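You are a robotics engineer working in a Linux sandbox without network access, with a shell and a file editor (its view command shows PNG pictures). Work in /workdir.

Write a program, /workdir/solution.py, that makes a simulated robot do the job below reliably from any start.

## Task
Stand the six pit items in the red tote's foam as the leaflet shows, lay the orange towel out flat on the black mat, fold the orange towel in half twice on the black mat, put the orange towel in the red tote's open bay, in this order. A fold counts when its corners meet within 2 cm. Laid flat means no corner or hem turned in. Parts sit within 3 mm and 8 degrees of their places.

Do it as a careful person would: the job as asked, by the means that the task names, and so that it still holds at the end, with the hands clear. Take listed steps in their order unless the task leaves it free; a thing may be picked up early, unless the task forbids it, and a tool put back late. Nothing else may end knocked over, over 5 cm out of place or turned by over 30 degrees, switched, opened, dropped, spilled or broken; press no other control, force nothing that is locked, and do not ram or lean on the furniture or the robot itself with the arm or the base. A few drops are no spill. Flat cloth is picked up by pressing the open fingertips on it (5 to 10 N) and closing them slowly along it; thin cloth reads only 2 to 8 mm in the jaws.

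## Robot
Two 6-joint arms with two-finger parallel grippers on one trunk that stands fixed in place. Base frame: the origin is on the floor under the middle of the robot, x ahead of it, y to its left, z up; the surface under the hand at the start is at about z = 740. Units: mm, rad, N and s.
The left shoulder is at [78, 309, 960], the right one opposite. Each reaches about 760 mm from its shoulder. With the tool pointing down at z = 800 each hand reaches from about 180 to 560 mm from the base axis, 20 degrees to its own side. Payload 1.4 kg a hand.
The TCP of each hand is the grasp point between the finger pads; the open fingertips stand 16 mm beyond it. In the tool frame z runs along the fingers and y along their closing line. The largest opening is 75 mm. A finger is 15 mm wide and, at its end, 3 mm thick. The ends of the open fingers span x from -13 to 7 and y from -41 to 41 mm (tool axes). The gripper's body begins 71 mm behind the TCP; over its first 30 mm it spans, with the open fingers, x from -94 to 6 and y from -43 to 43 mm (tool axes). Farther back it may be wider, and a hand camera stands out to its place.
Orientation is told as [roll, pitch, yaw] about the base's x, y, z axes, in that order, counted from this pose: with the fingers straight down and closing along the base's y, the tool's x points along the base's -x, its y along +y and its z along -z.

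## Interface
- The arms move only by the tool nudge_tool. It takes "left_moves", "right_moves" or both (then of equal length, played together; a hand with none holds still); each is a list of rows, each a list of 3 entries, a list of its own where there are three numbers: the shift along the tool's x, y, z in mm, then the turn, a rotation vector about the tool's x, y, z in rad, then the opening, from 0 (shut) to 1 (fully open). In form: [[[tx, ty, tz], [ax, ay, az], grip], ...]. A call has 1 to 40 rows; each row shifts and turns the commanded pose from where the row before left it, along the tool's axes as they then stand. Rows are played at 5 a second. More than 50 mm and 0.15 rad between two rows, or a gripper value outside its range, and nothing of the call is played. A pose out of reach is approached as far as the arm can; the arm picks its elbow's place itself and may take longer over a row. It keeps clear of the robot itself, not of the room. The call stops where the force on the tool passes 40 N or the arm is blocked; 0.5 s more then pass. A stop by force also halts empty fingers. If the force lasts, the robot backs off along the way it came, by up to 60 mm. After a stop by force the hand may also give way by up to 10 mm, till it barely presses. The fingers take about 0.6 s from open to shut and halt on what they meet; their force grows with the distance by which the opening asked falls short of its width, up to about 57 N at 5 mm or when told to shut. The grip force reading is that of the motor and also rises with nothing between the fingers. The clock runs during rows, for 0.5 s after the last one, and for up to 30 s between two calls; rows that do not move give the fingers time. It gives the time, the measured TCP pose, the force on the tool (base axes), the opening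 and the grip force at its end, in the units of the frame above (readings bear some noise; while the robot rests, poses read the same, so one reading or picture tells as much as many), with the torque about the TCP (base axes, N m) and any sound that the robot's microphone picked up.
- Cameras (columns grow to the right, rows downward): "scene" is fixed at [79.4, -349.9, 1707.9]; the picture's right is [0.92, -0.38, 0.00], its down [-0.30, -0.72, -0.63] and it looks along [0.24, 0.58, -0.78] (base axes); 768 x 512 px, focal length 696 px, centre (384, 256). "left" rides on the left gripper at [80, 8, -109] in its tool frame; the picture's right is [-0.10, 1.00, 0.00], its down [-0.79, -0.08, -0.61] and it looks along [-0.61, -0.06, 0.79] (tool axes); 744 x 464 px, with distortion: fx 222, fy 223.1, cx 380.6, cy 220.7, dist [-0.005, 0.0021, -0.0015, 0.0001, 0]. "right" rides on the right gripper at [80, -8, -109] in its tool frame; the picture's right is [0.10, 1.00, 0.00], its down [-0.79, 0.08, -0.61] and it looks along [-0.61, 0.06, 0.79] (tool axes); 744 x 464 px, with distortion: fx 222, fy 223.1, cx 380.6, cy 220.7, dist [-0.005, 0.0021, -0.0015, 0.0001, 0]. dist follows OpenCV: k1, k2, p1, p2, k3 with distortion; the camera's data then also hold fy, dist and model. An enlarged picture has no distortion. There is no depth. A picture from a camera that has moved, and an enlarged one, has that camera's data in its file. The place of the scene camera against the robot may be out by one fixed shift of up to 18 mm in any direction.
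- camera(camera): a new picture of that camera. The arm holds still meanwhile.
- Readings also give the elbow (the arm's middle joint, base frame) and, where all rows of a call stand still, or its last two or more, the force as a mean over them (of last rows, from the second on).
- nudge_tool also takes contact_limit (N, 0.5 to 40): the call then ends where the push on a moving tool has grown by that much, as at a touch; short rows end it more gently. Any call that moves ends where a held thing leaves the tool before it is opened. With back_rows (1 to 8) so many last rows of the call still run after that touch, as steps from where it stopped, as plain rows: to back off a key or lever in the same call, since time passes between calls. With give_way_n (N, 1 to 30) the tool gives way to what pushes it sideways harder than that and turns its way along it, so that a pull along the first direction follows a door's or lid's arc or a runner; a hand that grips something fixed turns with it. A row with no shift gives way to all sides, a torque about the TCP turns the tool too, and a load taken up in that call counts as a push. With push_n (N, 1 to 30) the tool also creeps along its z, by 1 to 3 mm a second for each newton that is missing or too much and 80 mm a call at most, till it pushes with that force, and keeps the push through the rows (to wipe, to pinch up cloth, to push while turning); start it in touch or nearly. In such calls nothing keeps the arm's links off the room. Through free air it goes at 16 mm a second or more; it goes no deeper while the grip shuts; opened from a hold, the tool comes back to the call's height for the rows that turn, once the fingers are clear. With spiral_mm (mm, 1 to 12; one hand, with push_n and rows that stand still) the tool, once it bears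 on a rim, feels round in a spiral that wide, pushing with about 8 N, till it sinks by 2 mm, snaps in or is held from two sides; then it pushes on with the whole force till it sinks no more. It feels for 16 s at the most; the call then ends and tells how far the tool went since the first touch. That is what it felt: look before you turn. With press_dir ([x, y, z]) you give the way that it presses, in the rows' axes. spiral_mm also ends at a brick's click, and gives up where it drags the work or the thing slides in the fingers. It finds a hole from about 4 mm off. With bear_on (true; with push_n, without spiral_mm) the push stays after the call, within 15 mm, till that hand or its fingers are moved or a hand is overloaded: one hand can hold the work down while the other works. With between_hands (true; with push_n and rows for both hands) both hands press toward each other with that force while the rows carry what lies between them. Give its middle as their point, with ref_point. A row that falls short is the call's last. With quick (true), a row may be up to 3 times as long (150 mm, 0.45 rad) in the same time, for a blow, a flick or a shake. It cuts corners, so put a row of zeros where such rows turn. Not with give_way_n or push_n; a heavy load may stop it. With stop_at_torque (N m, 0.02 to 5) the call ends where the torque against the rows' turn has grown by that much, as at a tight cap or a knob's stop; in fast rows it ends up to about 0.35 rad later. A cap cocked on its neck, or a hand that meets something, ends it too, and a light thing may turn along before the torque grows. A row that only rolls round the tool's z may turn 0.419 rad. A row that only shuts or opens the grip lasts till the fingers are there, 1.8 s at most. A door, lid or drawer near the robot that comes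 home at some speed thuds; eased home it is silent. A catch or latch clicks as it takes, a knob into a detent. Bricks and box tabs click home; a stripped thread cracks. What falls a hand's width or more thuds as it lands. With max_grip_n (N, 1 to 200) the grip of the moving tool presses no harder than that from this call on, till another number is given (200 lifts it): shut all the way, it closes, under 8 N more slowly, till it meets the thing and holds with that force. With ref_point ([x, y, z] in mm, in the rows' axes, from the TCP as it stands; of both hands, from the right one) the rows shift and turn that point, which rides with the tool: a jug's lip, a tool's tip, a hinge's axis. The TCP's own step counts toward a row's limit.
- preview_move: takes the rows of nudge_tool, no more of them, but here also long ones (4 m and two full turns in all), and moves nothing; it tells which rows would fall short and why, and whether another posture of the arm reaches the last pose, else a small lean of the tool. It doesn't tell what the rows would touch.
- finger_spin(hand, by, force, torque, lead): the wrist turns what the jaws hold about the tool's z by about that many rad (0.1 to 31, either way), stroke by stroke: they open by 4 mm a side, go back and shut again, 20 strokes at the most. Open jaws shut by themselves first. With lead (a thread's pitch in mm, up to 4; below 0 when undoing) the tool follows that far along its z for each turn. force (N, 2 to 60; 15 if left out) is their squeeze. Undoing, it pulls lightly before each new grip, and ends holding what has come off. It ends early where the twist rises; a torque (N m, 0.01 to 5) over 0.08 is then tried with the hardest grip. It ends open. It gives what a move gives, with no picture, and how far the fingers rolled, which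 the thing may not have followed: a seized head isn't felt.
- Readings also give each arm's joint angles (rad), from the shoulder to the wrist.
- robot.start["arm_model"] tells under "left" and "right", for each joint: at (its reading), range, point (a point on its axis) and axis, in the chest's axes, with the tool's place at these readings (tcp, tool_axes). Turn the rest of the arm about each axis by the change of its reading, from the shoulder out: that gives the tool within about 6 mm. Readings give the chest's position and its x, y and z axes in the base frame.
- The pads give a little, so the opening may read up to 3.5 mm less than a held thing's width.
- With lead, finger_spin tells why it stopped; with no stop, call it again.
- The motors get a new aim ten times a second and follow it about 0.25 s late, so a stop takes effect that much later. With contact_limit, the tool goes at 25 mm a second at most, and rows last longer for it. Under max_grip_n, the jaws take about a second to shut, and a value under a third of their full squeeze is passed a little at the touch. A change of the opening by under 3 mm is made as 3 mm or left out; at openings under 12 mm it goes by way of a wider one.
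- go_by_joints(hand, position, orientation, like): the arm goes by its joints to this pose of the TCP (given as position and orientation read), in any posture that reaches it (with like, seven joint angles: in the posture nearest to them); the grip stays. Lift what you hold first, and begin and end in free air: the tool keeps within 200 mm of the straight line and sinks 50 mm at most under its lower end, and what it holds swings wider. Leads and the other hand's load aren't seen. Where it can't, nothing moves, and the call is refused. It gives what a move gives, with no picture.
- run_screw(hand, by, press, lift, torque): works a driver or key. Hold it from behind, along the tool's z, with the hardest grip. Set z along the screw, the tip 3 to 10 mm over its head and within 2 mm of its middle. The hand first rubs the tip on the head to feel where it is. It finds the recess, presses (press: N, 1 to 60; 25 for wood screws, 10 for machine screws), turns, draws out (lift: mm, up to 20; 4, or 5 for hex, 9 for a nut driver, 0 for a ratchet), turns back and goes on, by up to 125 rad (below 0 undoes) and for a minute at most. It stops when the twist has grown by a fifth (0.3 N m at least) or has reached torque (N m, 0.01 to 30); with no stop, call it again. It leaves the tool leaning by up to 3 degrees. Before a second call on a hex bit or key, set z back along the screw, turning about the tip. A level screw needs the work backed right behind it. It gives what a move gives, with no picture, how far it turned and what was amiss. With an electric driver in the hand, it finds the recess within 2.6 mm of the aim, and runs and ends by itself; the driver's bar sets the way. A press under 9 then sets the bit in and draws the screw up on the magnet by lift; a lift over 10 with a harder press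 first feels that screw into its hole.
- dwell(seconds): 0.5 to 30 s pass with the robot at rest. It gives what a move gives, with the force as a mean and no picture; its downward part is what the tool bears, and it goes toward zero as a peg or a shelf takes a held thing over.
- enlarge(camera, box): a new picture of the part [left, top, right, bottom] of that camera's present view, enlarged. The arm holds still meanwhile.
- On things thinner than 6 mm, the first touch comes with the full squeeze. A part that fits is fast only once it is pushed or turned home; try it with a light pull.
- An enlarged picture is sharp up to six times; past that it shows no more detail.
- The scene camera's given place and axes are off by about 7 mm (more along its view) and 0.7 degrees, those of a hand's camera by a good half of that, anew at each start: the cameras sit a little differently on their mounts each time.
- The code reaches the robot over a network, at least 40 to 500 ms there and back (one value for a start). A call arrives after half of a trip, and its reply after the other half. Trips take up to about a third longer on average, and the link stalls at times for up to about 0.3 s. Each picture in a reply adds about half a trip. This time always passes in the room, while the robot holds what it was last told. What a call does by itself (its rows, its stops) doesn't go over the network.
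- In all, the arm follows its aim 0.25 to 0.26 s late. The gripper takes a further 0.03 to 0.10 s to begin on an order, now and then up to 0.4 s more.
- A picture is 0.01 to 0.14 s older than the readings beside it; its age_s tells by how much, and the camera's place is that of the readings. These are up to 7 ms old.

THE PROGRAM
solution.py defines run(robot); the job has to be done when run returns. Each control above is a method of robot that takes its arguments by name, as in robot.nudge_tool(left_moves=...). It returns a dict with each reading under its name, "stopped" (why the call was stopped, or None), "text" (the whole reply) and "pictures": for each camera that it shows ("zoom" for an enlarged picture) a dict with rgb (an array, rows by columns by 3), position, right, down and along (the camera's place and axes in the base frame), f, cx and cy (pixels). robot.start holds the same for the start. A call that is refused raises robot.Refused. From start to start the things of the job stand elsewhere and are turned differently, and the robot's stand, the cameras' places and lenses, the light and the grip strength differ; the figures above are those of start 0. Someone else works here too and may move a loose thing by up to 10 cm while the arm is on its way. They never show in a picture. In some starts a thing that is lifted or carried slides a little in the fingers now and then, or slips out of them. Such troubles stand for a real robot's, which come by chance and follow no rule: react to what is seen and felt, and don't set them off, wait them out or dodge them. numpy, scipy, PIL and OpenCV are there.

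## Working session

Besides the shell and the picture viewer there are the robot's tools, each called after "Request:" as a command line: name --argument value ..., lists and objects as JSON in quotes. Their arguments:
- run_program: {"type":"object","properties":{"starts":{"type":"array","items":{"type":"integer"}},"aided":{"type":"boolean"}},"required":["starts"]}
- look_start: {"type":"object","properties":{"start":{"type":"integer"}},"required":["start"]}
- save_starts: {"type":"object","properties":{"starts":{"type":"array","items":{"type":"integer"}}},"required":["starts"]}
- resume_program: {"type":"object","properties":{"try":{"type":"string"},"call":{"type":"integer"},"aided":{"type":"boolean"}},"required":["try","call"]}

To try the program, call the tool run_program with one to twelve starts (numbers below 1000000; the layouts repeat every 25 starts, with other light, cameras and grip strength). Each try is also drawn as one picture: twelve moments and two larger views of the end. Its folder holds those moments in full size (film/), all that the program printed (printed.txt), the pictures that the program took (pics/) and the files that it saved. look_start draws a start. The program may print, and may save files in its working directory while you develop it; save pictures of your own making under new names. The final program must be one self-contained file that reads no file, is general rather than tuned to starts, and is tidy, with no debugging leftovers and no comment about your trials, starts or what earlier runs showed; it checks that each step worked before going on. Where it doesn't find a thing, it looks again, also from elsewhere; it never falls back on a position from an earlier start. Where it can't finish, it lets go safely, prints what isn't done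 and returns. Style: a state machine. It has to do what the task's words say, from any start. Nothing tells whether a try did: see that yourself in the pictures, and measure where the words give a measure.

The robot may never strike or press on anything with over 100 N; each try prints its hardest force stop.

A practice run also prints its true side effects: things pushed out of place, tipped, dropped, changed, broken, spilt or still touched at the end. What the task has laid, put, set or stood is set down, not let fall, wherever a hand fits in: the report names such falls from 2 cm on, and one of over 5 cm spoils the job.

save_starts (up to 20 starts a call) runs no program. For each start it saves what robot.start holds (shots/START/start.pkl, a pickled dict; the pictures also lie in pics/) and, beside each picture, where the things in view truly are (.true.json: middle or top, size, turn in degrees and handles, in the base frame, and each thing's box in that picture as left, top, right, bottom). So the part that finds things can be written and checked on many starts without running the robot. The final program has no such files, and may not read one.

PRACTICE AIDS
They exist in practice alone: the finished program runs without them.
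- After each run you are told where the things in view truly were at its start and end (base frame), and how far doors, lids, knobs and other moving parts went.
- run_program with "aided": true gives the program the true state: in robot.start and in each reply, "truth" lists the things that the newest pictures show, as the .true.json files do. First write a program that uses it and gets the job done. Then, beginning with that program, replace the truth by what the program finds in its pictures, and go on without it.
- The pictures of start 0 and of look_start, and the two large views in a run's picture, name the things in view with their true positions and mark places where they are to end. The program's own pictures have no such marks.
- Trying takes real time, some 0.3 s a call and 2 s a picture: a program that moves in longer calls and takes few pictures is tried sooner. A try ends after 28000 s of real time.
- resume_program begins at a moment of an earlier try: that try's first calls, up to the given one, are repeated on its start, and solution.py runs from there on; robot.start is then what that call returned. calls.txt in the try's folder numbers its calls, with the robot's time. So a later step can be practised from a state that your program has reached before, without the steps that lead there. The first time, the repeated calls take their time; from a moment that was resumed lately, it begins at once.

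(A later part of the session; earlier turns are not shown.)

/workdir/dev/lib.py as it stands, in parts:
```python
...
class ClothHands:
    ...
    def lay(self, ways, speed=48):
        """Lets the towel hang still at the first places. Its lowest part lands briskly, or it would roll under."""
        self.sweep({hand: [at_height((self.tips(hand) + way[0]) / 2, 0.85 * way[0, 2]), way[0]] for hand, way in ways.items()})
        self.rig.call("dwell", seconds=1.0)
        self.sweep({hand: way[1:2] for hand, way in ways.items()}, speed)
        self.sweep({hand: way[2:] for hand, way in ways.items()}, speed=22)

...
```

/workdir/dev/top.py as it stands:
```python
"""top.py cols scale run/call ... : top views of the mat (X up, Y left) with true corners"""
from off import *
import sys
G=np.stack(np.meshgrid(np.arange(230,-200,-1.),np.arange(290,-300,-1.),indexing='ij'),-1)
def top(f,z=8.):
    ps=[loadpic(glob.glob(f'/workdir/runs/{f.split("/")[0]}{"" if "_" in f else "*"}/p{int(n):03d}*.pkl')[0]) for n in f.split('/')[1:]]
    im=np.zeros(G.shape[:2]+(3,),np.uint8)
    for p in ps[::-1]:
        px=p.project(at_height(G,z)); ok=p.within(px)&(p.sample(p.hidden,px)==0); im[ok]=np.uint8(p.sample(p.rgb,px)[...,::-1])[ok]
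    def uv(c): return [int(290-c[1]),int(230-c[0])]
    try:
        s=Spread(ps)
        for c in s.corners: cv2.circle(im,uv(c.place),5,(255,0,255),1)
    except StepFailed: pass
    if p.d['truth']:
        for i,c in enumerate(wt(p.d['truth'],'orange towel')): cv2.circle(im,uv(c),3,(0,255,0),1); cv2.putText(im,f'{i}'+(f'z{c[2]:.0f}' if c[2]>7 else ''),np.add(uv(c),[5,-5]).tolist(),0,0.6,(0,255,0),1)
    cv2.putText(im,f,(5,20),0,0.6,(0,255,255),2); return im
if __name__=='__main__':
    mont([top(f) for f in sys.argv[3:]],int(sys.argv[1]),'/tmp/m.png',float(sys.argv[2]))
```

```bash
cd /workdir/dev; python3 seq.py 6 0.45 074_start28; ./T 074_start28 150 | sed -n '/STATE inspect/,$p' | grep -v "STATE inspect\|STATE choose\|^TOWEL\|steered\|NEAT" | head -90
```

```text
 BOX 0.20 [60 73] [182 190] (16,-38 18.0) (-34,48 6.1) (-32,91 11.2) (-56,110 21.9T) (30,140 3.9) (73,182 3.8) (125,164 2.0T) (137,42 4.5) (106,39 8.7
STATE trail call 205 real 334
 PINCH left [108 144] closing 90.0 lean 6.0 width 6.9 tips [102 140 24] true [13,-7,35]
 BOX 0.56 [ 27 -29] [240 367] (-85,-207 0.0T) (-99,36 3.0) (113,154 1.5) (150,132 2.7) (162,-57 3.9)
STATE take_pair call 222 real 390
 PINCH left [137 -68] closing 31.0 lean 18.0 width 4.6 tips [131 -71 29] true [-41,51,3]
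 PINCH right [ -63 -183] closing -149.0 lean 18.0 width 5.1 tips [ -59 -182 29] true [10,-6,46]
 SPAN 228.52
STATE draw_out call 241 real 453
 BOX 0.60 [ 17 -25] [272 322] (-176,-84 0.6T) (1,95 0.0T) (183,48 0.1)
STATE take_pair call 250 real 483
 PINCH left [-152 -81] closing 152.0 lean 6.0 width 4.4 tips [-155 -79 31] true [-10,-11,30]
 SPAN 338.11
STATE draw_out call 262 real 542
 BOX 0.77 [ 9 -15] [404 233] (-150,-175 0.0T) (-35,206 0.0T) (184,133 1.2)
STATE take_pair call 271 real 572
 PINCH right [-132 -157] closing 73.0 lean -0.0 width 4.1 tips [-136 -157 29] true [-15,3,28]
 corner [-53 187] true-seen [-1,1,3]
 PINCH left [-45 163] closing 73.0 lean 24.0 width 3.9 tips [-52 157 30] true [-20,-3,34]
 SPAN 336.76
STATE lay_out call 293 real 649
 BOX 0.95 [-12 -2] [402 280] (-146,-188 0.4T) (-148,201 0.0T) (124,194 0.0T) (113,-206 0.2T)
STATE take_pair call 306 real 682
 PINCH right [ 104 -182] closing 88.0 lean 24.0 width 3.7 tips [ 100 -178 24] true [1,5,28]
 corner [141 169] true-seen [-1,0,6]
 PINCH left [124 148] closing 88.0 lean 6.0 width 4.4 tips [116 142 20] true [4,-9,18]
 SPAN 330.42
STATE lay_out call 327 real 746
 BOX 0.82 [-34 0] [410 245] (-156,-195 2.1) (-152,196 0.3) (71,206 0.0T) (85,-193 0.0T)
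STATE take_pair call 340 real 782
 PINCH right [ 75 -171] closing 92.0 lean 18.0 width 4.1 tips [ 68 -170 24] true [-17,1,39]
 corner [ 88 182] true-seen [0,1,3]
 PINCH left [ 77 161] closing 92.0 lean -6.0 width 3.7 tips [ 73 154 23] true [6,-9,22]
 SPAN 340.93
STATE lay_out call 361 real 839
 BOX 0.84 [-28 -13] [405 249] (-153,-207 0.3) (-154,185 0.8) (91,186 0.0T) (90,-207 0.8T)
STATE take_pair call 374 real 874
 PINCH right [ 78 -190] closing 90.0 lean 18.0 width 4.4 tips [ 71 -189 23] true [-4,1,23]
 corner [106 162] true-seen [-2,-1,3]
 PINCH left [ 90 140] closing 90.0 lean -0.0 width 4.4 tips [ 84 132 23] true [6,-11,20]
 SPAN 331.09
STATE lay_out call 395 real 936
 BOX 0.80 [-38 2] [400 247] (-153,-196 2.5) (-171,179 1.5) (53,207 0.0T) (92,-190 0.0T)
STATE take_pair call 408 real 974
 PINCH right [ 78 -167] closing 96.0 lean 18.0 width 3.9 tips [ 74 -166 32] true [5,2,32]
 PINCH left [ 51 173] closing 96.0 lean -6.0 width 3.9 tips [ 44 163 21] true [5,-12,18]
 SPAN 341.32
STATE lay_out call 427 real 1034
 BOX 0.83 [-26 -1] [399 249] (-144,-197 2.5) (-156,185 0.0) (75,203 0.0T) (104,-192 0.7T)
STATE take_pair call 440 real 1066
 PINCH right [ 90 -174] closing 94.0 lean 18.0 width 3.9 tips [ 83 -173 31] true [4,2,29]
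 PINCH left [ 71 169] closing 94.0 lean -6.0 width 3.9 tips [ 69 162 28] true [8,-9,25]
 SPAN 346.17
STATE lay_out call 460 real 1127
 BOX 0.81 [-30 -12] [403 246] (-156,-202 2.3) (-146,190 1.7) (95,181 0.0T) (72,-208 0.7T)
STATE take_pair call 473 real 1160
 PINCH right [ 60 -194] closing 87.0 lean 12.0 width 3.7 tips [ 52 -190 20] true [-3,5,15]
 corner [107 156] true-seen [0,0,3]
 PINCH left [ 91 135] closing 87.0 lean -0.0 width 3.9 tips [ 86 130 25] true [5,-8,23]
 SPAN 334.99
STATE lay_out call 493 real 1225
 BOX 0.87 [-42 -3] [397 276] (-173,-187 16.8T) (-186,178 0.0T) (59,199 0.8) (78,116 13.6) (101,-190 0.0T)
STATE take_pair call 509 real 1259
 PINCH right [ 81 -179] closing 128.0 lean 18.0 width 4.1 tips [ 72 -178 23] true [-10,2,20]
 PINCH left [-160 165] closing 128.0 lean -0.0 width 4.8 tips [-162 161 33] true [-7,-9,22]
 SPAN 452.77
STATE draw_out call 530 real 1312
 BOX 0.60 [29 -7] [482 242] (-98,-80 0.4T) (-24,98 0.0T) (107,232 0.5T) (164,202 2.3)
STATE take_pair call 539 real 1338
 PINCH left [ -61 -103] closing 139.0 lean 18.0 width 3.9 tips [ -60 -104 26] true [-25,1,5]
 SPAN 195.44
STATE draw_out call 550 real 1378
 BOX 0.61 [ 18 -85] [273 344] (-159,-206 0.2T) (-139,5 0.0) (151,47 15.3)
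STATE take_pair call 559 real 1408
 PINCH left [-137 -189] closing -3.0 lean 36.0 width 4.1 tips [-137 -184 28] true [2,6,46]
 SPAN 324.47
STATE draw_out call 571 real 1447
 BOX 0.61 [11 -1] [393 232] (-35,-138 6.5) (-117,-75 3.6) (-28,213 0.0T) (66,-224 5.7)
STATE take_pair call 580 real 1482
 PINCH right [-100 -61] closing 73.0 lean 12.0 width 4.6 tips [-103 -62 30] true [68,-19,3]
 corner [-50 193] true-seen [0,0,3]
 PINCH left [-41 169] closing 73.0 lean 24.0 width 4.1 tips [-47 162 28] true [-18,-4,34]
 SPAN 240.72
STATE draw_out call 604 real 1551
 BOX 0.40 [ 142 -112] [377 153] (182,-299 1.4) (48,37 0.0T) (196,73 0.5) (237,-231 6.3)
STATE trail call 616 real 1592
 PINCH left [178 56] closing -170.0 lean -18.0 width 4.6 tips [174 54 27] true [-85,14,3]
 BOX 0.41 [-10 -36] [130 422] (108,117 4.3) (158,97 2.3) (147,37 3.5) (-116,-223 3.6T)
STATE take_pair call 640 real 1653
 PINCH left [128 33] closing 45.0 lean 18.0 width 6.7 tips [117 32 16] true [-35,19,12] [-21,49,13]
```

View /tmp/m.png

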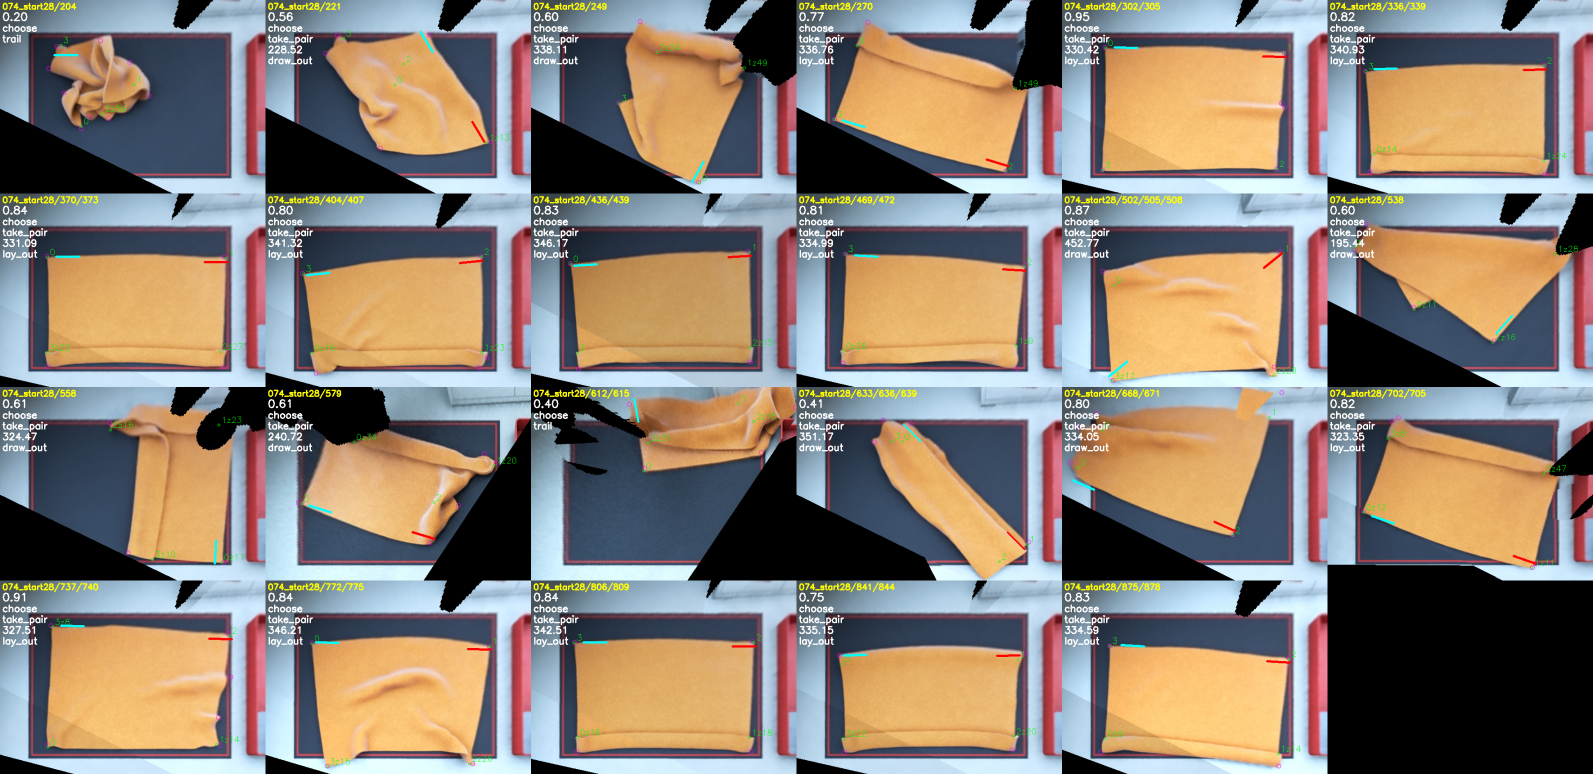

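```bash
cd /workdir/dev; python3 seq.py 6 0.45 074_start43 074_start25; for s in 43 25; do ./T 074_start$s 130 | sed -n '/STATE inspect/,$p' | grep -v "STATE inspect\|STATE choose\|^TOWEL\|steered\|PINCH\|corner \[" | awk '$0!=p{print} {p=$0}' | head -$((s==43?70:22)) | sed 's/ call.*//' | tr '\n' ' ' | sed 's/ BOX/\n/g'; echo; done
```

```text
 0.22 [-31 104] [204 192] (-67,-19 0.0) (-147,148 10.2T) (-84,192 3.8) (-24,226 9.6) (36,206 4.5) (44,112 9.4)  NEAT 0 False cut [20,13,80,25] STATE trail 
 0.45 [-5 17] [391 164] (-68,-170 3.2) (-143,-111 0.0T) (-5,183 0.0T) (119,166 19.3)  NEAT 0 False cut [24,44,32,32] STATE take_pair  SPAN 443.81 STATE draw_out 
 0.52 [-2 -3] [493 230] (-124,-88 0.0T) (60,240 2.3) (92,222 14.4) (110,12 2.3) STATE take_pair  SPAN 203.12 STATE draw_out 
 0.64 [ 9 -79] [279 295] (-149,-203 0.0T) (-108,70 1.1T) (129,-166 4.8) (148,-187 16.8) STATE take_pair  SPAN 420.98 STATE draw_out 
 0.54 [-25 -15] [450 257] (-153,-55 0.0T) (-90,88 0.3T) (29,174 2.0T) (31,191 8.4) (52,217 8.0) (99,168 21.0) STATE take_pair  SPAN 214.04 STATE draw_out 
 0.73 [ -6 -99] [303 304] (-156,31 0.0T) (129,-248 12.8) STATE take_pair  SPAN 330.11 STATE draw_out 
 0.77 [-24 2] [390 270] (-144,-190 0.0T) (-116,201 0.0T) (127,139 16.5) STATE take_pair  SPAN 325.51 STATE lay_out 
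 0.84 [-16 3] [406 251] (-134,-187 0.2T) (-149,195 0.0T) (101,212 0.5) (100,-197 0.0)  NEAT 0 False cut [16,6,16,2] STATE take_pair  SPAN 323.0 STATE lay_out 
 0.62 [-60 -3] [398 196] (-158,-196 0.7) (-159,196 1.6) (30,195 1.4T) (16,-203 0.0T)  NEAT 0 False cut [6,2,21,7] STATE take_pair  SPAN 329.11 STATE draw_out 
 0.99 [-26 2] [405 338] (46,-203 15.6) (-175,-184 0.2) (-190,-140 6.5) (-169,212 0.1T) (109,172 0.3) (109,-71 0.1) STATE take_pair  SPAN 325.6 STATE lay_out 
 0.87 [-10 -6] [407 260] (-139,-189 0.2T) (-139,186 0.0T) (106,198 0.3) (109,-211 0.8)  NEAT 0 False cut [20,11,12,13] STATE take_pair  SPAN 319.6 STATE lay_out 
 0.87 [-9 -7] [408 261] (-141,-189 0.0T) (-136,181 0.0T) (109,197 1.0) (104,-214 1.0)  NEAT 0 False cut [20,15,16,14] STATE take_pair  SPAN 320.0 STATE lay_out 
 0.87 [ -8 -11] [407 262] (-141,-189 0.2T) (-135,181 0.2T) (112,191 0.7) (104,-220 4.4)  NEAT 0 False cut [23,13,15,15] STATE take_pair  SPAN 317.58 STATE lay_out 
 0.87 [-13 -10] [411 261] (-145,-185 0.0T) (-137,182 0.3T) (109,194 0.9) (96,-220 5.5)  NEAT 0 False cut [28,16,17,14] STATE take_pair  SPAN 314.12 STATE lay_out 
 0.86 [-15 -12] [407 262] (-150,-184 0.0T) (-136,179 0.0T) (107,188 0.8) (89,-224 5.9)  NEAT 0 False cut [24,19,17,16] STATE take_pair  SPAN 312.45 STATE lay_out 
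 0.87 [-16 -11] [409 262] (-151,-187 0.1T) (-138,172 1.3T) (105,190 1.0) (89,-224 4.1)  NEAT 0 False cut [22,20,18,17] STATE take_pair 

 0.21 [ 20 107] [207 192] (-7,-16 0.3) (-72,83 10.3T) (-93,148 11.4T) (-89,178 8.8) (-43,199 27.1) (28,224 1.8) (85,217 8.9) (  NEAT 0 False cut [25,16,98,21] STATE trail 
 0.46 [ 8 42] [389 195] (-60,-123 2.5) (-76,-85 6.2T) (-95,50 6.0) (6,180 0.0T) (119,212 5.6) (35,-163 0.0T)  NEAT 0 False cut [77,79,12,37] STATE take_pair Setback: the towel shows no corner where one is needed. STATE recover 
 0.46 [ 9 42] [389 195] (-60,-123 2.5) (-76,-85 6.4T) (-94,54 6.3) (-63,88 1.7) (6,180 0.0T) (121,212 5.4) (35,-163 0.0T)  NEAT 0 False cut [77,80,11,37] STATE take_pair Setback: the towel shows no corner where one is needed. STATE recover 
 0.46 [ 9 42] [389 195] (-60,-123 2.6) (-76,-85 6.4T) (-94,54 6.0) (-63,88 1.4) (6,180 0.0T) (120,212 5.3) (35,-163 0.0T)  NEAT 0 False cut [77,80,12,37] STATE take_pair Setback: the towel shows no corner where one is needed. STATE recover 
 0.46 [ 9 42] [389 195] (-60,-123 2.7) (-76,-85 6.4T) (-94,51 5.8) (6,180 0.0T) (121,212 5.1) (35,-163 0.0T)  NEAT 0 False cut [77,80,12,37] STATE take_pair Setback: the towel shows no corner where one is needed. 
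```

View /tmp/m.png

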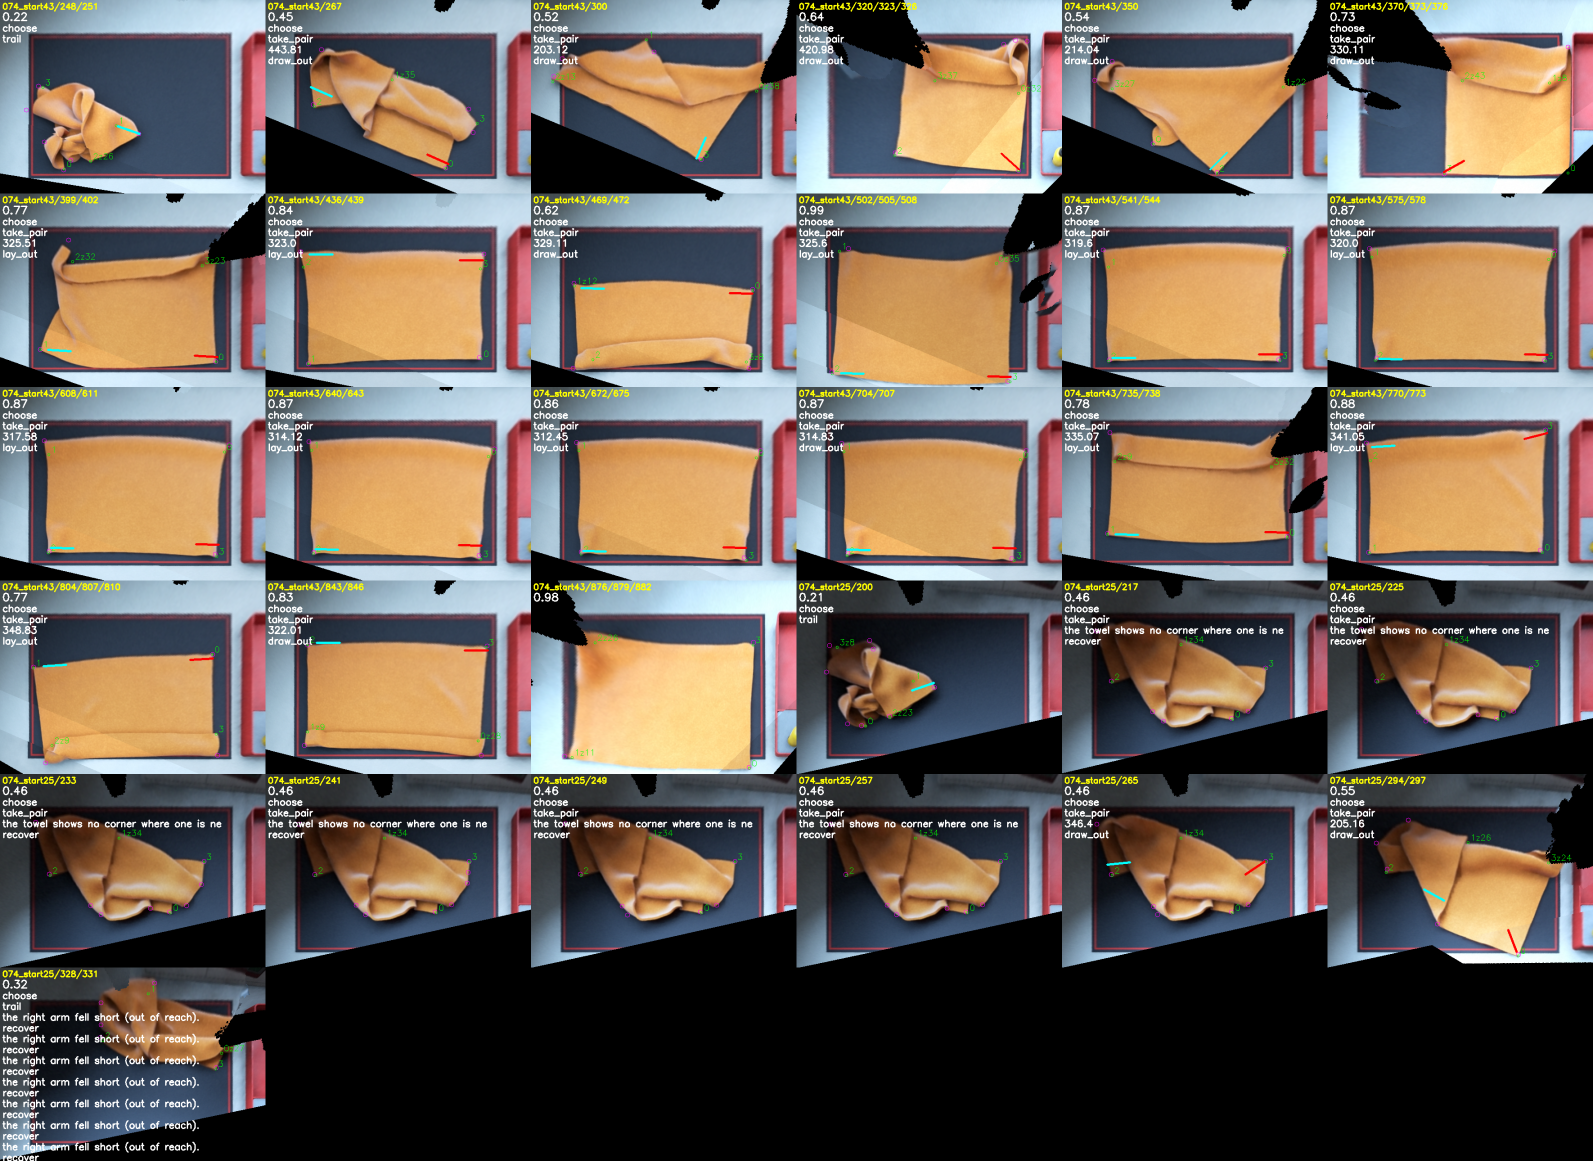

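```bash
cd /workdir/dev; python3 seq.py 7 0.4 074_start31 074_start39; for s in 31 39; do ./T 074_start$s 110 | sed -n '/STATE inspect/,$p' | grep -v "STATE inspect\|STATE choose\|^TOWEL\|steered\|PINCH\|corner \[\|NEAT" | awk '$0!=p{print} {p=$0}' | sed 's/ call.*//;s/STATE //' | tr '\n' ' ' | sed 's/ BOX/\n/g'; echo; done
```

```text
 0.23 [ 22 108] [211 193] (-12,-20 12.6) (-71,81 8.7T) (-95,143 6.5T) (-82,180 7.7) (-37,204 9.8) (22,221  trail 
 0.39 [-117 4] [400 165] (-184,141 24.9T) (-161,212 1.4) (-92,194 13.3) (-20,139 0.0T) (-99,-203 6.1T) take_pair  SPAN 327.76 draw_out 
 0.74 [-84 5] [443 221] trail 
 0.43 [-63 -14] [439 161] (-36,-239 2.6) (-190,159 4.1) (-138,195 0.5T) (-38,139 0.0) (71,-146 3.3) (13,-1 take_pair  SPAN 381.57 draw_out 
 0.49 [-68 1] [397 226] (-178,-139 3.0T) (-179,148 19.3) (43,203 11.8) trail 
 0.41 [ 14 -63] [422 161] (142,-215 4.5T) (-24,-160 2.3T) (-134,27 3.4) (-144,88 0.0T) (-17,141 0.0T) (193 take_pair  SPAN 373.01 draw_out 
 0.75 [-107 -27] [412 259] (45,-176 1.8) take_pair  SPAN 331.8 draw_out 
 0.75 [-78 -38] [412 233] (18,-206 1.2) take_pair  SPAN 349.62 draw_out 
 0.75 [-78 -11] [416 232] (26,-203 0.8) take_pair  SPAN 347.14 draw_out 
 0.68 [-82 -14] [415 225] (13,-214 0.6) take_pair  SPAN 361.1 draw_out 
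 0.75 [-59 -39] [431 260] (-84,-263 3.4) (37,193 0.0T) (51,106 0.5) take_pair  SPAN 355.23 draw_out 
 0.68 [-78 -20] [464 224] (-88,-256 6.3T) (39,-190 2.1) take_pair  SPAN 326.26 draw_out 
 0.78 [-78 -5] [437 233] (36,-206 2.2) take_pair  SPAN 339.46 draw_out 
 0.69 [-87 9] [466 214] (-7,-212 9.1) take_pair  SPAN 335.71 draw_out 
 0.72 [-81 12] [470 231] (-36,209 3.9) (28,-207 1.0) take_pair  SPAN 350.97 draw_out 
 0.69 [-79 -21] [457 222] (-109,-254 5.3T) (27,-211 0.4) take_pair  SPAN 391.8 draw_out 
 0.73 [-85 -21] [453 218] (-139,-249 0.3T) (3,205 0.7T) (21,116 1.3) (25,81 4.3) take_pair Setback: the towel shows no corner where one is needed. recover 
 0.72 [-66 -67] [413 253] (9,159 0.6T) (89,-186 10.4) (75,-192 5.7) (88,-246 4.6) (-8,-265 2.2) take_pair  SPAN 360.8 draw_out 
 0.66 [-81 2] [446 225] (-52,204 5.9) (30,-200 3.5) (1,-215 2.3) take_pair  SPAN 369.74 draw_out 
 0.64 [-97 -0] [431 196] trail 
 0.48 [-82 -27] [428 165] (-4,-232 4.0) (-132,195 0.6T) take_pair  SPAN 390.49 draw_out 
 0.58 [-87 6] [481 221] (52,-181 1.7) take_pair  SPAN 354.67 draw_out 
 0.68 [-69 -41] [417 224] (-56,-248 6.6T) (64,-213 1.0) Not done: lay the towel flat; fold the towel; fold the towel again; put the towel in the bay. 

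 0.22 [ 38 102] [205 195] (17,-26 0.5) (-64,117 16.7) (-89,132 16.9T) (-22,187 4.5) (36,221 1.9) (98,212 1 trail 
 0.40 [-1 -3] [169 382] (-154,-112 1.9) (-77,40 20.1) (43,159 0.0T) (90,-29 18.4T) (-90,-187 0.0T) take_pair  SPAN 315.76 draw_out 
 0.57 [ 21 -30] [368 295] (-133,-117 0.0T) (82,133 5.7T) (158,147 9.8) (176,101 26.2) take_pair  SPAN 230.57 draw_out 
 0.73 [ 13 -35] [283 311] (-171,-131 0.0T) (-97,137 0.0T) (201,59 1.5) take_pair  SPAN 213.13 draw_out 
 0.71 [ 5 -33] [289 321] (-74,-158 1.8) (-177,-130 8.6T) (-117,133 0.0T) (196,63 0.2) take_pair  SPAN 444.06 draw_out 
 0.49 [-44 -16] [465 213] (-118,-94 1.4) (-153,56 0.0T) (53,221 7.6) (72,-192 18.4) take_pair  SPAN 324.72 draw_out 
 0.76 [21 -1] [373 290] (-115,-157 3.5) (-102,185 0.0T) (116,-45 2.5) (172,-178 3.1) take_pair  SPAN 267.67 draw_out 
 0.72 [ 45 -65] [414 260] (-92,-256 0.3T) (-56,128 0.5T) (123,-194 10.4) (96,-235 10.6) take_pair  SPAN 331.69 lay_out 
 0.90 [ -5 -12] [403 279] (-119,-186 9.3) (-133,-179 0.8) (-141,189 0.8T) (130,189 0.3T) (83,-217 0.9) take_pair  SPAN 337.43 lay_out 
 0.67 [-53 -11] [405 224] (-141,-201 1.4) (-165,-181 1.9) (-152,179 4.4) (73,165 0.0T) (51,-223 15.0T) take_pair  SPAN 338.98 draw_out 
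 0.97 [-29 4] [403 296] (-169,207 6.0T) (126,-176 7.2) take_pair  SPAN 328.38 draw_out 
 0.96 [-16 -18] [405 300] (-143,-222 0.7T) (-158,176 0.9T) (129,-211 3.1T) take_pair  SPAN 334.63 lay_out 
 0.87 [-13 0] [404 263] (-144,-172 1.7) (-144,-152 0.9) (-133,-138 1.6) (-144,197 1.8T) (106,203 0.9) (105 take_pair  SPAN 334.38 lay_out 
 0.67 [-50 6] [400 222] (-115,-183 9.0) (-127,-177 5.5) (-162,-151 1.6) (-164,195 2.1) (51,207 0.0T) (62,- take_pair  SPAN 321.87 lay_out 
 0.75 [-41 5] [406 227] (-148,-191 3.3) (-162,190 2.7) (48,213 0.5) (67,-197 0.4) take_pair  SPAN 336.93 lay_out 
 0.62 [-49 -10] [412 208] (-153,186 1.7) (41,197 0.4) (36,-212 1.8) (-114,-193 0.9) take_pair  SPAN 322.92 draw_out 
 0.96 [-6 -5] [449 279] (-138,-223 0.0T) (-129,174 0.8T) (115,-218 1.2) take_pair  SPAN 332.86 lay_out 
 0.74 [-26 4] [406 227] (-71,-188 0.6) (-150,-127 12.7) (-141,198 0.1T) (84,208 0.8) (82,-199 0.4) take_pair  SPAN 331.19 lay_out 
 0.46 [-70 12] [395 174] (-78,-179 7.5) (-162,-137 17.3) (-153,198 12.9) (-1,207 0.0T) (-15,-189 0.0T) take_pair  SPAN 343.44 lay_out 
 0.69 [-23 -7] [409 244] (-139,-122 14.3) (-148,187 2.3) (95,197 0.0T) (57,-214 0.0) take_pair  SPAN 329.01 lay_out 
 0.71 [-49 -11] [406 228] (-116,-188 4.4) (-126,-186 8.0) (-185,-183 9.7) (-153,181 6.6) (71,186 0.0) (21, take_pair  SPAN 324.11 Not done: lay the towel flat; fold the towel; fold the towel again; put the towel in the bay. 
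```

View /tmp/m.png

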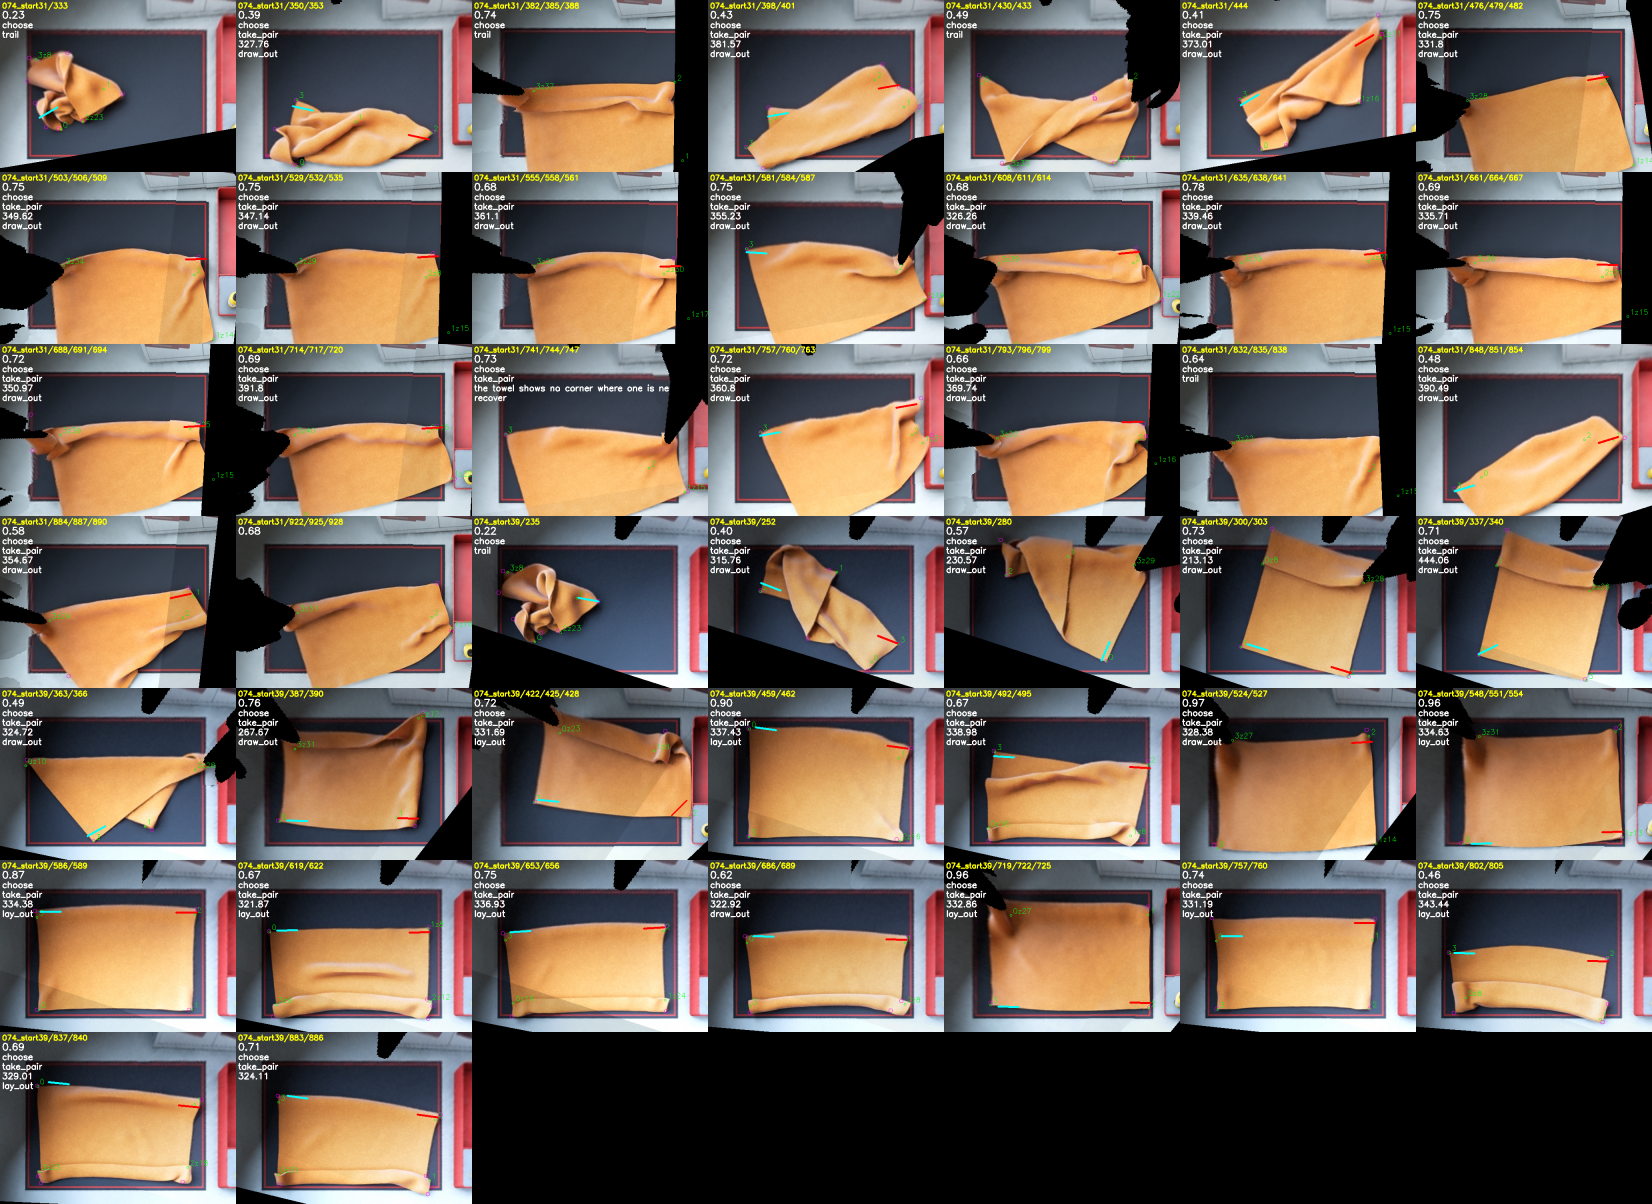

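```bash
cd /workdir/dev
python3 seq.py 6 0.45 074_start38; for s in 38; do ./T 074_start$s 110 | sed -n '/STATE inspect/,$p' | grep -v "STATE inspect\|STATE choose\|^TOWEL\|steered\|PINCH\|corner \[\|NEAT" | awk '$0!=p{print} {p=$0}' | sed 's/ call.*//;s/STATE //' | tr '\n' ' ' | sed 's/ BOX/\n/g'; echo; done; grep -n -B12 -A6 -m1 "fell short" ../runs/074_start25/log.txt | cut -c1-260
```

```text
 0.22 [ 6 107] [230 186] (-6,-12 1.4) (-80,203 9.0) (-41,219 8.8) (46,225 2.4) (85,223 3.0) (93,155 7.2) ( trail 
 0.37 [-24 34] [370 159] (18,-116 0.1) (-88,-11 8.7) (-170,156 1.1) (-91,210 6.3) (139,-51 10.2) (126,-85  take_pair  SPAN 307.0 draw_out 
 0.48 [ -1 -70] [417 195] (-159,81 0.0T) (-17,144 1.2) (37,115 4.7) (68,-131 3.6) (58,-176 2.7) take_pair  SPAN 403.26 draw_out 
 0.43 [11 -2] [459 197] (115,-161 15.2) (88,-113 14.3T) (-127,27 0.2T) (210,-121 3.8) (210,-150 1.7) take_pair  SPAN 228.34 draw_out Setback: the left arm fell short (out of reach). recover Setback: the left arm fell short (stopped in row 13 (left hand): the arm was blocked (arm near the other arm); recover Setback: the left arm fell short (out of reach). recover Setback: the left arm fell short (out of reach). recover Setback: the left arm fell short (stopped in row 1 (left hand): the arm was blocked (arm near the other arm);  recover 
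 0.29 [ 29 -129] [175 291] (-101,-178 10.3T) (-112,-168 11.4) (-79,-106 18.1) (155,-20 1.0) (174,-104 1.7) trail 
 0.41 [ 5 -23] [164 476] (39,-160 0.0T) (-142,175 0.7) (210,-83 12.6) (190,-174 0.0T) take_pair  SPAN 339.09 draw_out 
 0.73 [-88 -47] [399 236] (-181,-251 0.3T) (5,157 6.8) (22,-145 1.4) drag 
 0.60 [-91 -53] [402 207] (-180,-255 0.0T) (13,150 8.3) (-31,-234 1.0) take_pair  SPAN 117.37 draw_out 
 0.62 [-58 -20] [389 206] (-145,-209 0.0T) (-69,174 0.1T) (9,177 11.0) (60,-203 0.0) take_pair Setback: the towel shows no corner where one is needed. recover 
 0.60 [-59 -12] [402 206] (-166,-202 0.5T) (-134,-3 14.5) (-154,1 2.0) (-157,130 3.8) (-71,172 0.1T) (7,19 take_pair  SPAN 374.71 draw_out 
 0.52 [19 -0] [425 195] (-111,104 0.2) (-2,200 9.3) (166,-158 2.4) trail 
 0.51 [-11 48] [400 222] (79,-142 10.1T) (-101,-130 0.0T) (-109,18 0.0) (-143,213 12.7) (-65,249 14.2) (12 take_pair Setback: the towel shows no corner where one is needed. recover 
 0.51 [-47 48] [368 258] (-181,-63 0.3T) (-171,197 9.1) (-116,236 7.4) (19,90 4.5) (73,-140 2.2T) take_pair  SPAN 212.31 draw_out 
 0.72 [-42 -47] [338 288] (-143,-193 1.8) (111,105 2.1) (111,61 2.5) (60,-225 0.0T) take_pair  SPAN 159.47 draw_out 
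 0.63 [-88 -34] [344 248] (9,-219 0.0T) (-46,-219 7.2) (-185,123 6.3) (-169,138 8.7) (-122,128 1.8) (-111, trail 
 0.51 [-14 -17] [243 405] (34,-185 5.4) (-159,135 4.7) (-123,175 10.9) (188,4 0.0T) (117,-198 0.0T) drag 
 0.52 [-83 -14] [372 278] (-144,-233 0.7T) (-94,183 4.0) (-45,193 13.9) (106,-134 0.0T) take_pair  SPAN 193.99 lay_out 
 0.94 [-47 -41] [403 279] (-164,-236 0.0T) (-189,3 0.0) (-187,21 0.0) (78,162 0.0T) (105,-234 0.6T) take_pair  SPAN 252.43 lay_out 
 0.76 [ -30 -102] [276 336] (-161,-235 4.3) (-170,33 11.7) (143,13 0.0T) (119,-245 0.8T) take_pair  SPAN 245.82 draw_out 
 0.55 [-22 -52] [226 344] (-186,-162 0.9T) (142,-10 3.9) (81,-156 0.3T) (-125,-161 5.7) take_pair  SPAN 339.98 draw_out 
 0.72 [-52 -37] [412 223] (-161,-228 0.0T) (-150,162 0.2T) (60,172 2.8) take_pair  SPAN 328.94 draw_out 
 0.71 [-66 -43] [397 221] (-165,-242 0.0T) (-164,148 1.5T) (45,159 3.0) drag 
 0.60 [-82 -54] [400 210] (-170,-246 0.0T) (-164,151 0.0T) (46,133 1.1) (-32,-243 0.1) Not done: lay the towel flat; fold the towel; fold the towel again; put the towel in the bay. 
639-     fix left 28 1.00 d [ 0.  0. -0.] [-0. -0.  0.] sd [0.6 0.6 0.4] tote [  -8.54 -389.39    0.  ]
640-  [330] nudge_tool lx7 p[506.9, 408.3, 960.0] F[3.9, 0.8, 1.9] w0.0 g43.3 quick=False t=511.8 real=4.1  
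641-  [331] camera camera=left t=None real=1.5  
642-     fix left 44 1.00 d [ 0.1 -0.1  0.2] [-0.2  0.3  0.8] sd [0.6 0.8 0.5] tote [  -8.54 -389.39    0.  ]
643-  [332] enlarge camera=left box=[159, 0, 452, 183] t=None real=1.9  ['2.53 times; it has an f, cx and cy of its own']
644-     fix left 16 1.00 d [-0. -0.  0.] [ 0.1 -0.   0. ] sd [0.6 0.8 0.5] tote [  -8.54 -389.39    0.  ]
645-  BOX 0.32 [105. -83.] [305. 171.] (7,-190 6.5T) (67,59 8.5T) (151,67 12.8) (195,-55 0.0)
646-TOWEL  [[40, -202, 27], [172, -39, 1], [68, 62, 3], [5, -189, 3]] 0.32
647-STATE choose   call 332 real 640
648-STATE trail   call 332 real 640
649-  [333] nudge_tool lx9 p[205.4, 390.9, 1005.7] F[1.8, 0.5, 1.9] w0.0 g43.1 quick=False t=515.1 real=4.1  
650-  [334] nudge_tool rx23 p[265.9, 361.3, 1208.4] F[-0.2, -0.1, -0.7] w3.7 g14.0 quick=False t=519.5 real=6.6  ['right hand out of reach, approached as far as the arm can: row 18 (row 18: the arm would meet the other arm; short by 28.0 mm and 0.122 rad)']
651:Setback: the right arm fell short (out of reach).
652-STATE recover   call 334 real 651
653-  [335] nudge_tool lx2 p[204.8, 391.1, 1005.3] F[1.0, -0.6, 0.8] w15.9 g0.1  t=520.9 real=2.9  
654-  [336] nudge_tool rx18 p[266.6, 362.7, 1209.3] F[1.6, 4.2, 2.3] w3.7 g14.2 quick=False t=521.7 real=1.7  ['right hand out of reach, approached as far as the arm can: row 1 (row 1: the arm would meet the other arm; short by 17.0 mm and 0.122 rad)']
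655-Setback: the right arm fell short (out of reach).
656-STATE recover   call 336 real 656
657-  [337] nudge_tool rx36 p[266.7, 362.8, 1208.8] F[1.7, -0.3, 0.2] w3.7 g14.3 quick=False t=522.8 real=2.1  ['right hand out of reach, approached as far as the arm can: row 1 (row 1: the arm would meet the other arm; short by 33.0 mm and 0.052 rad)']
```

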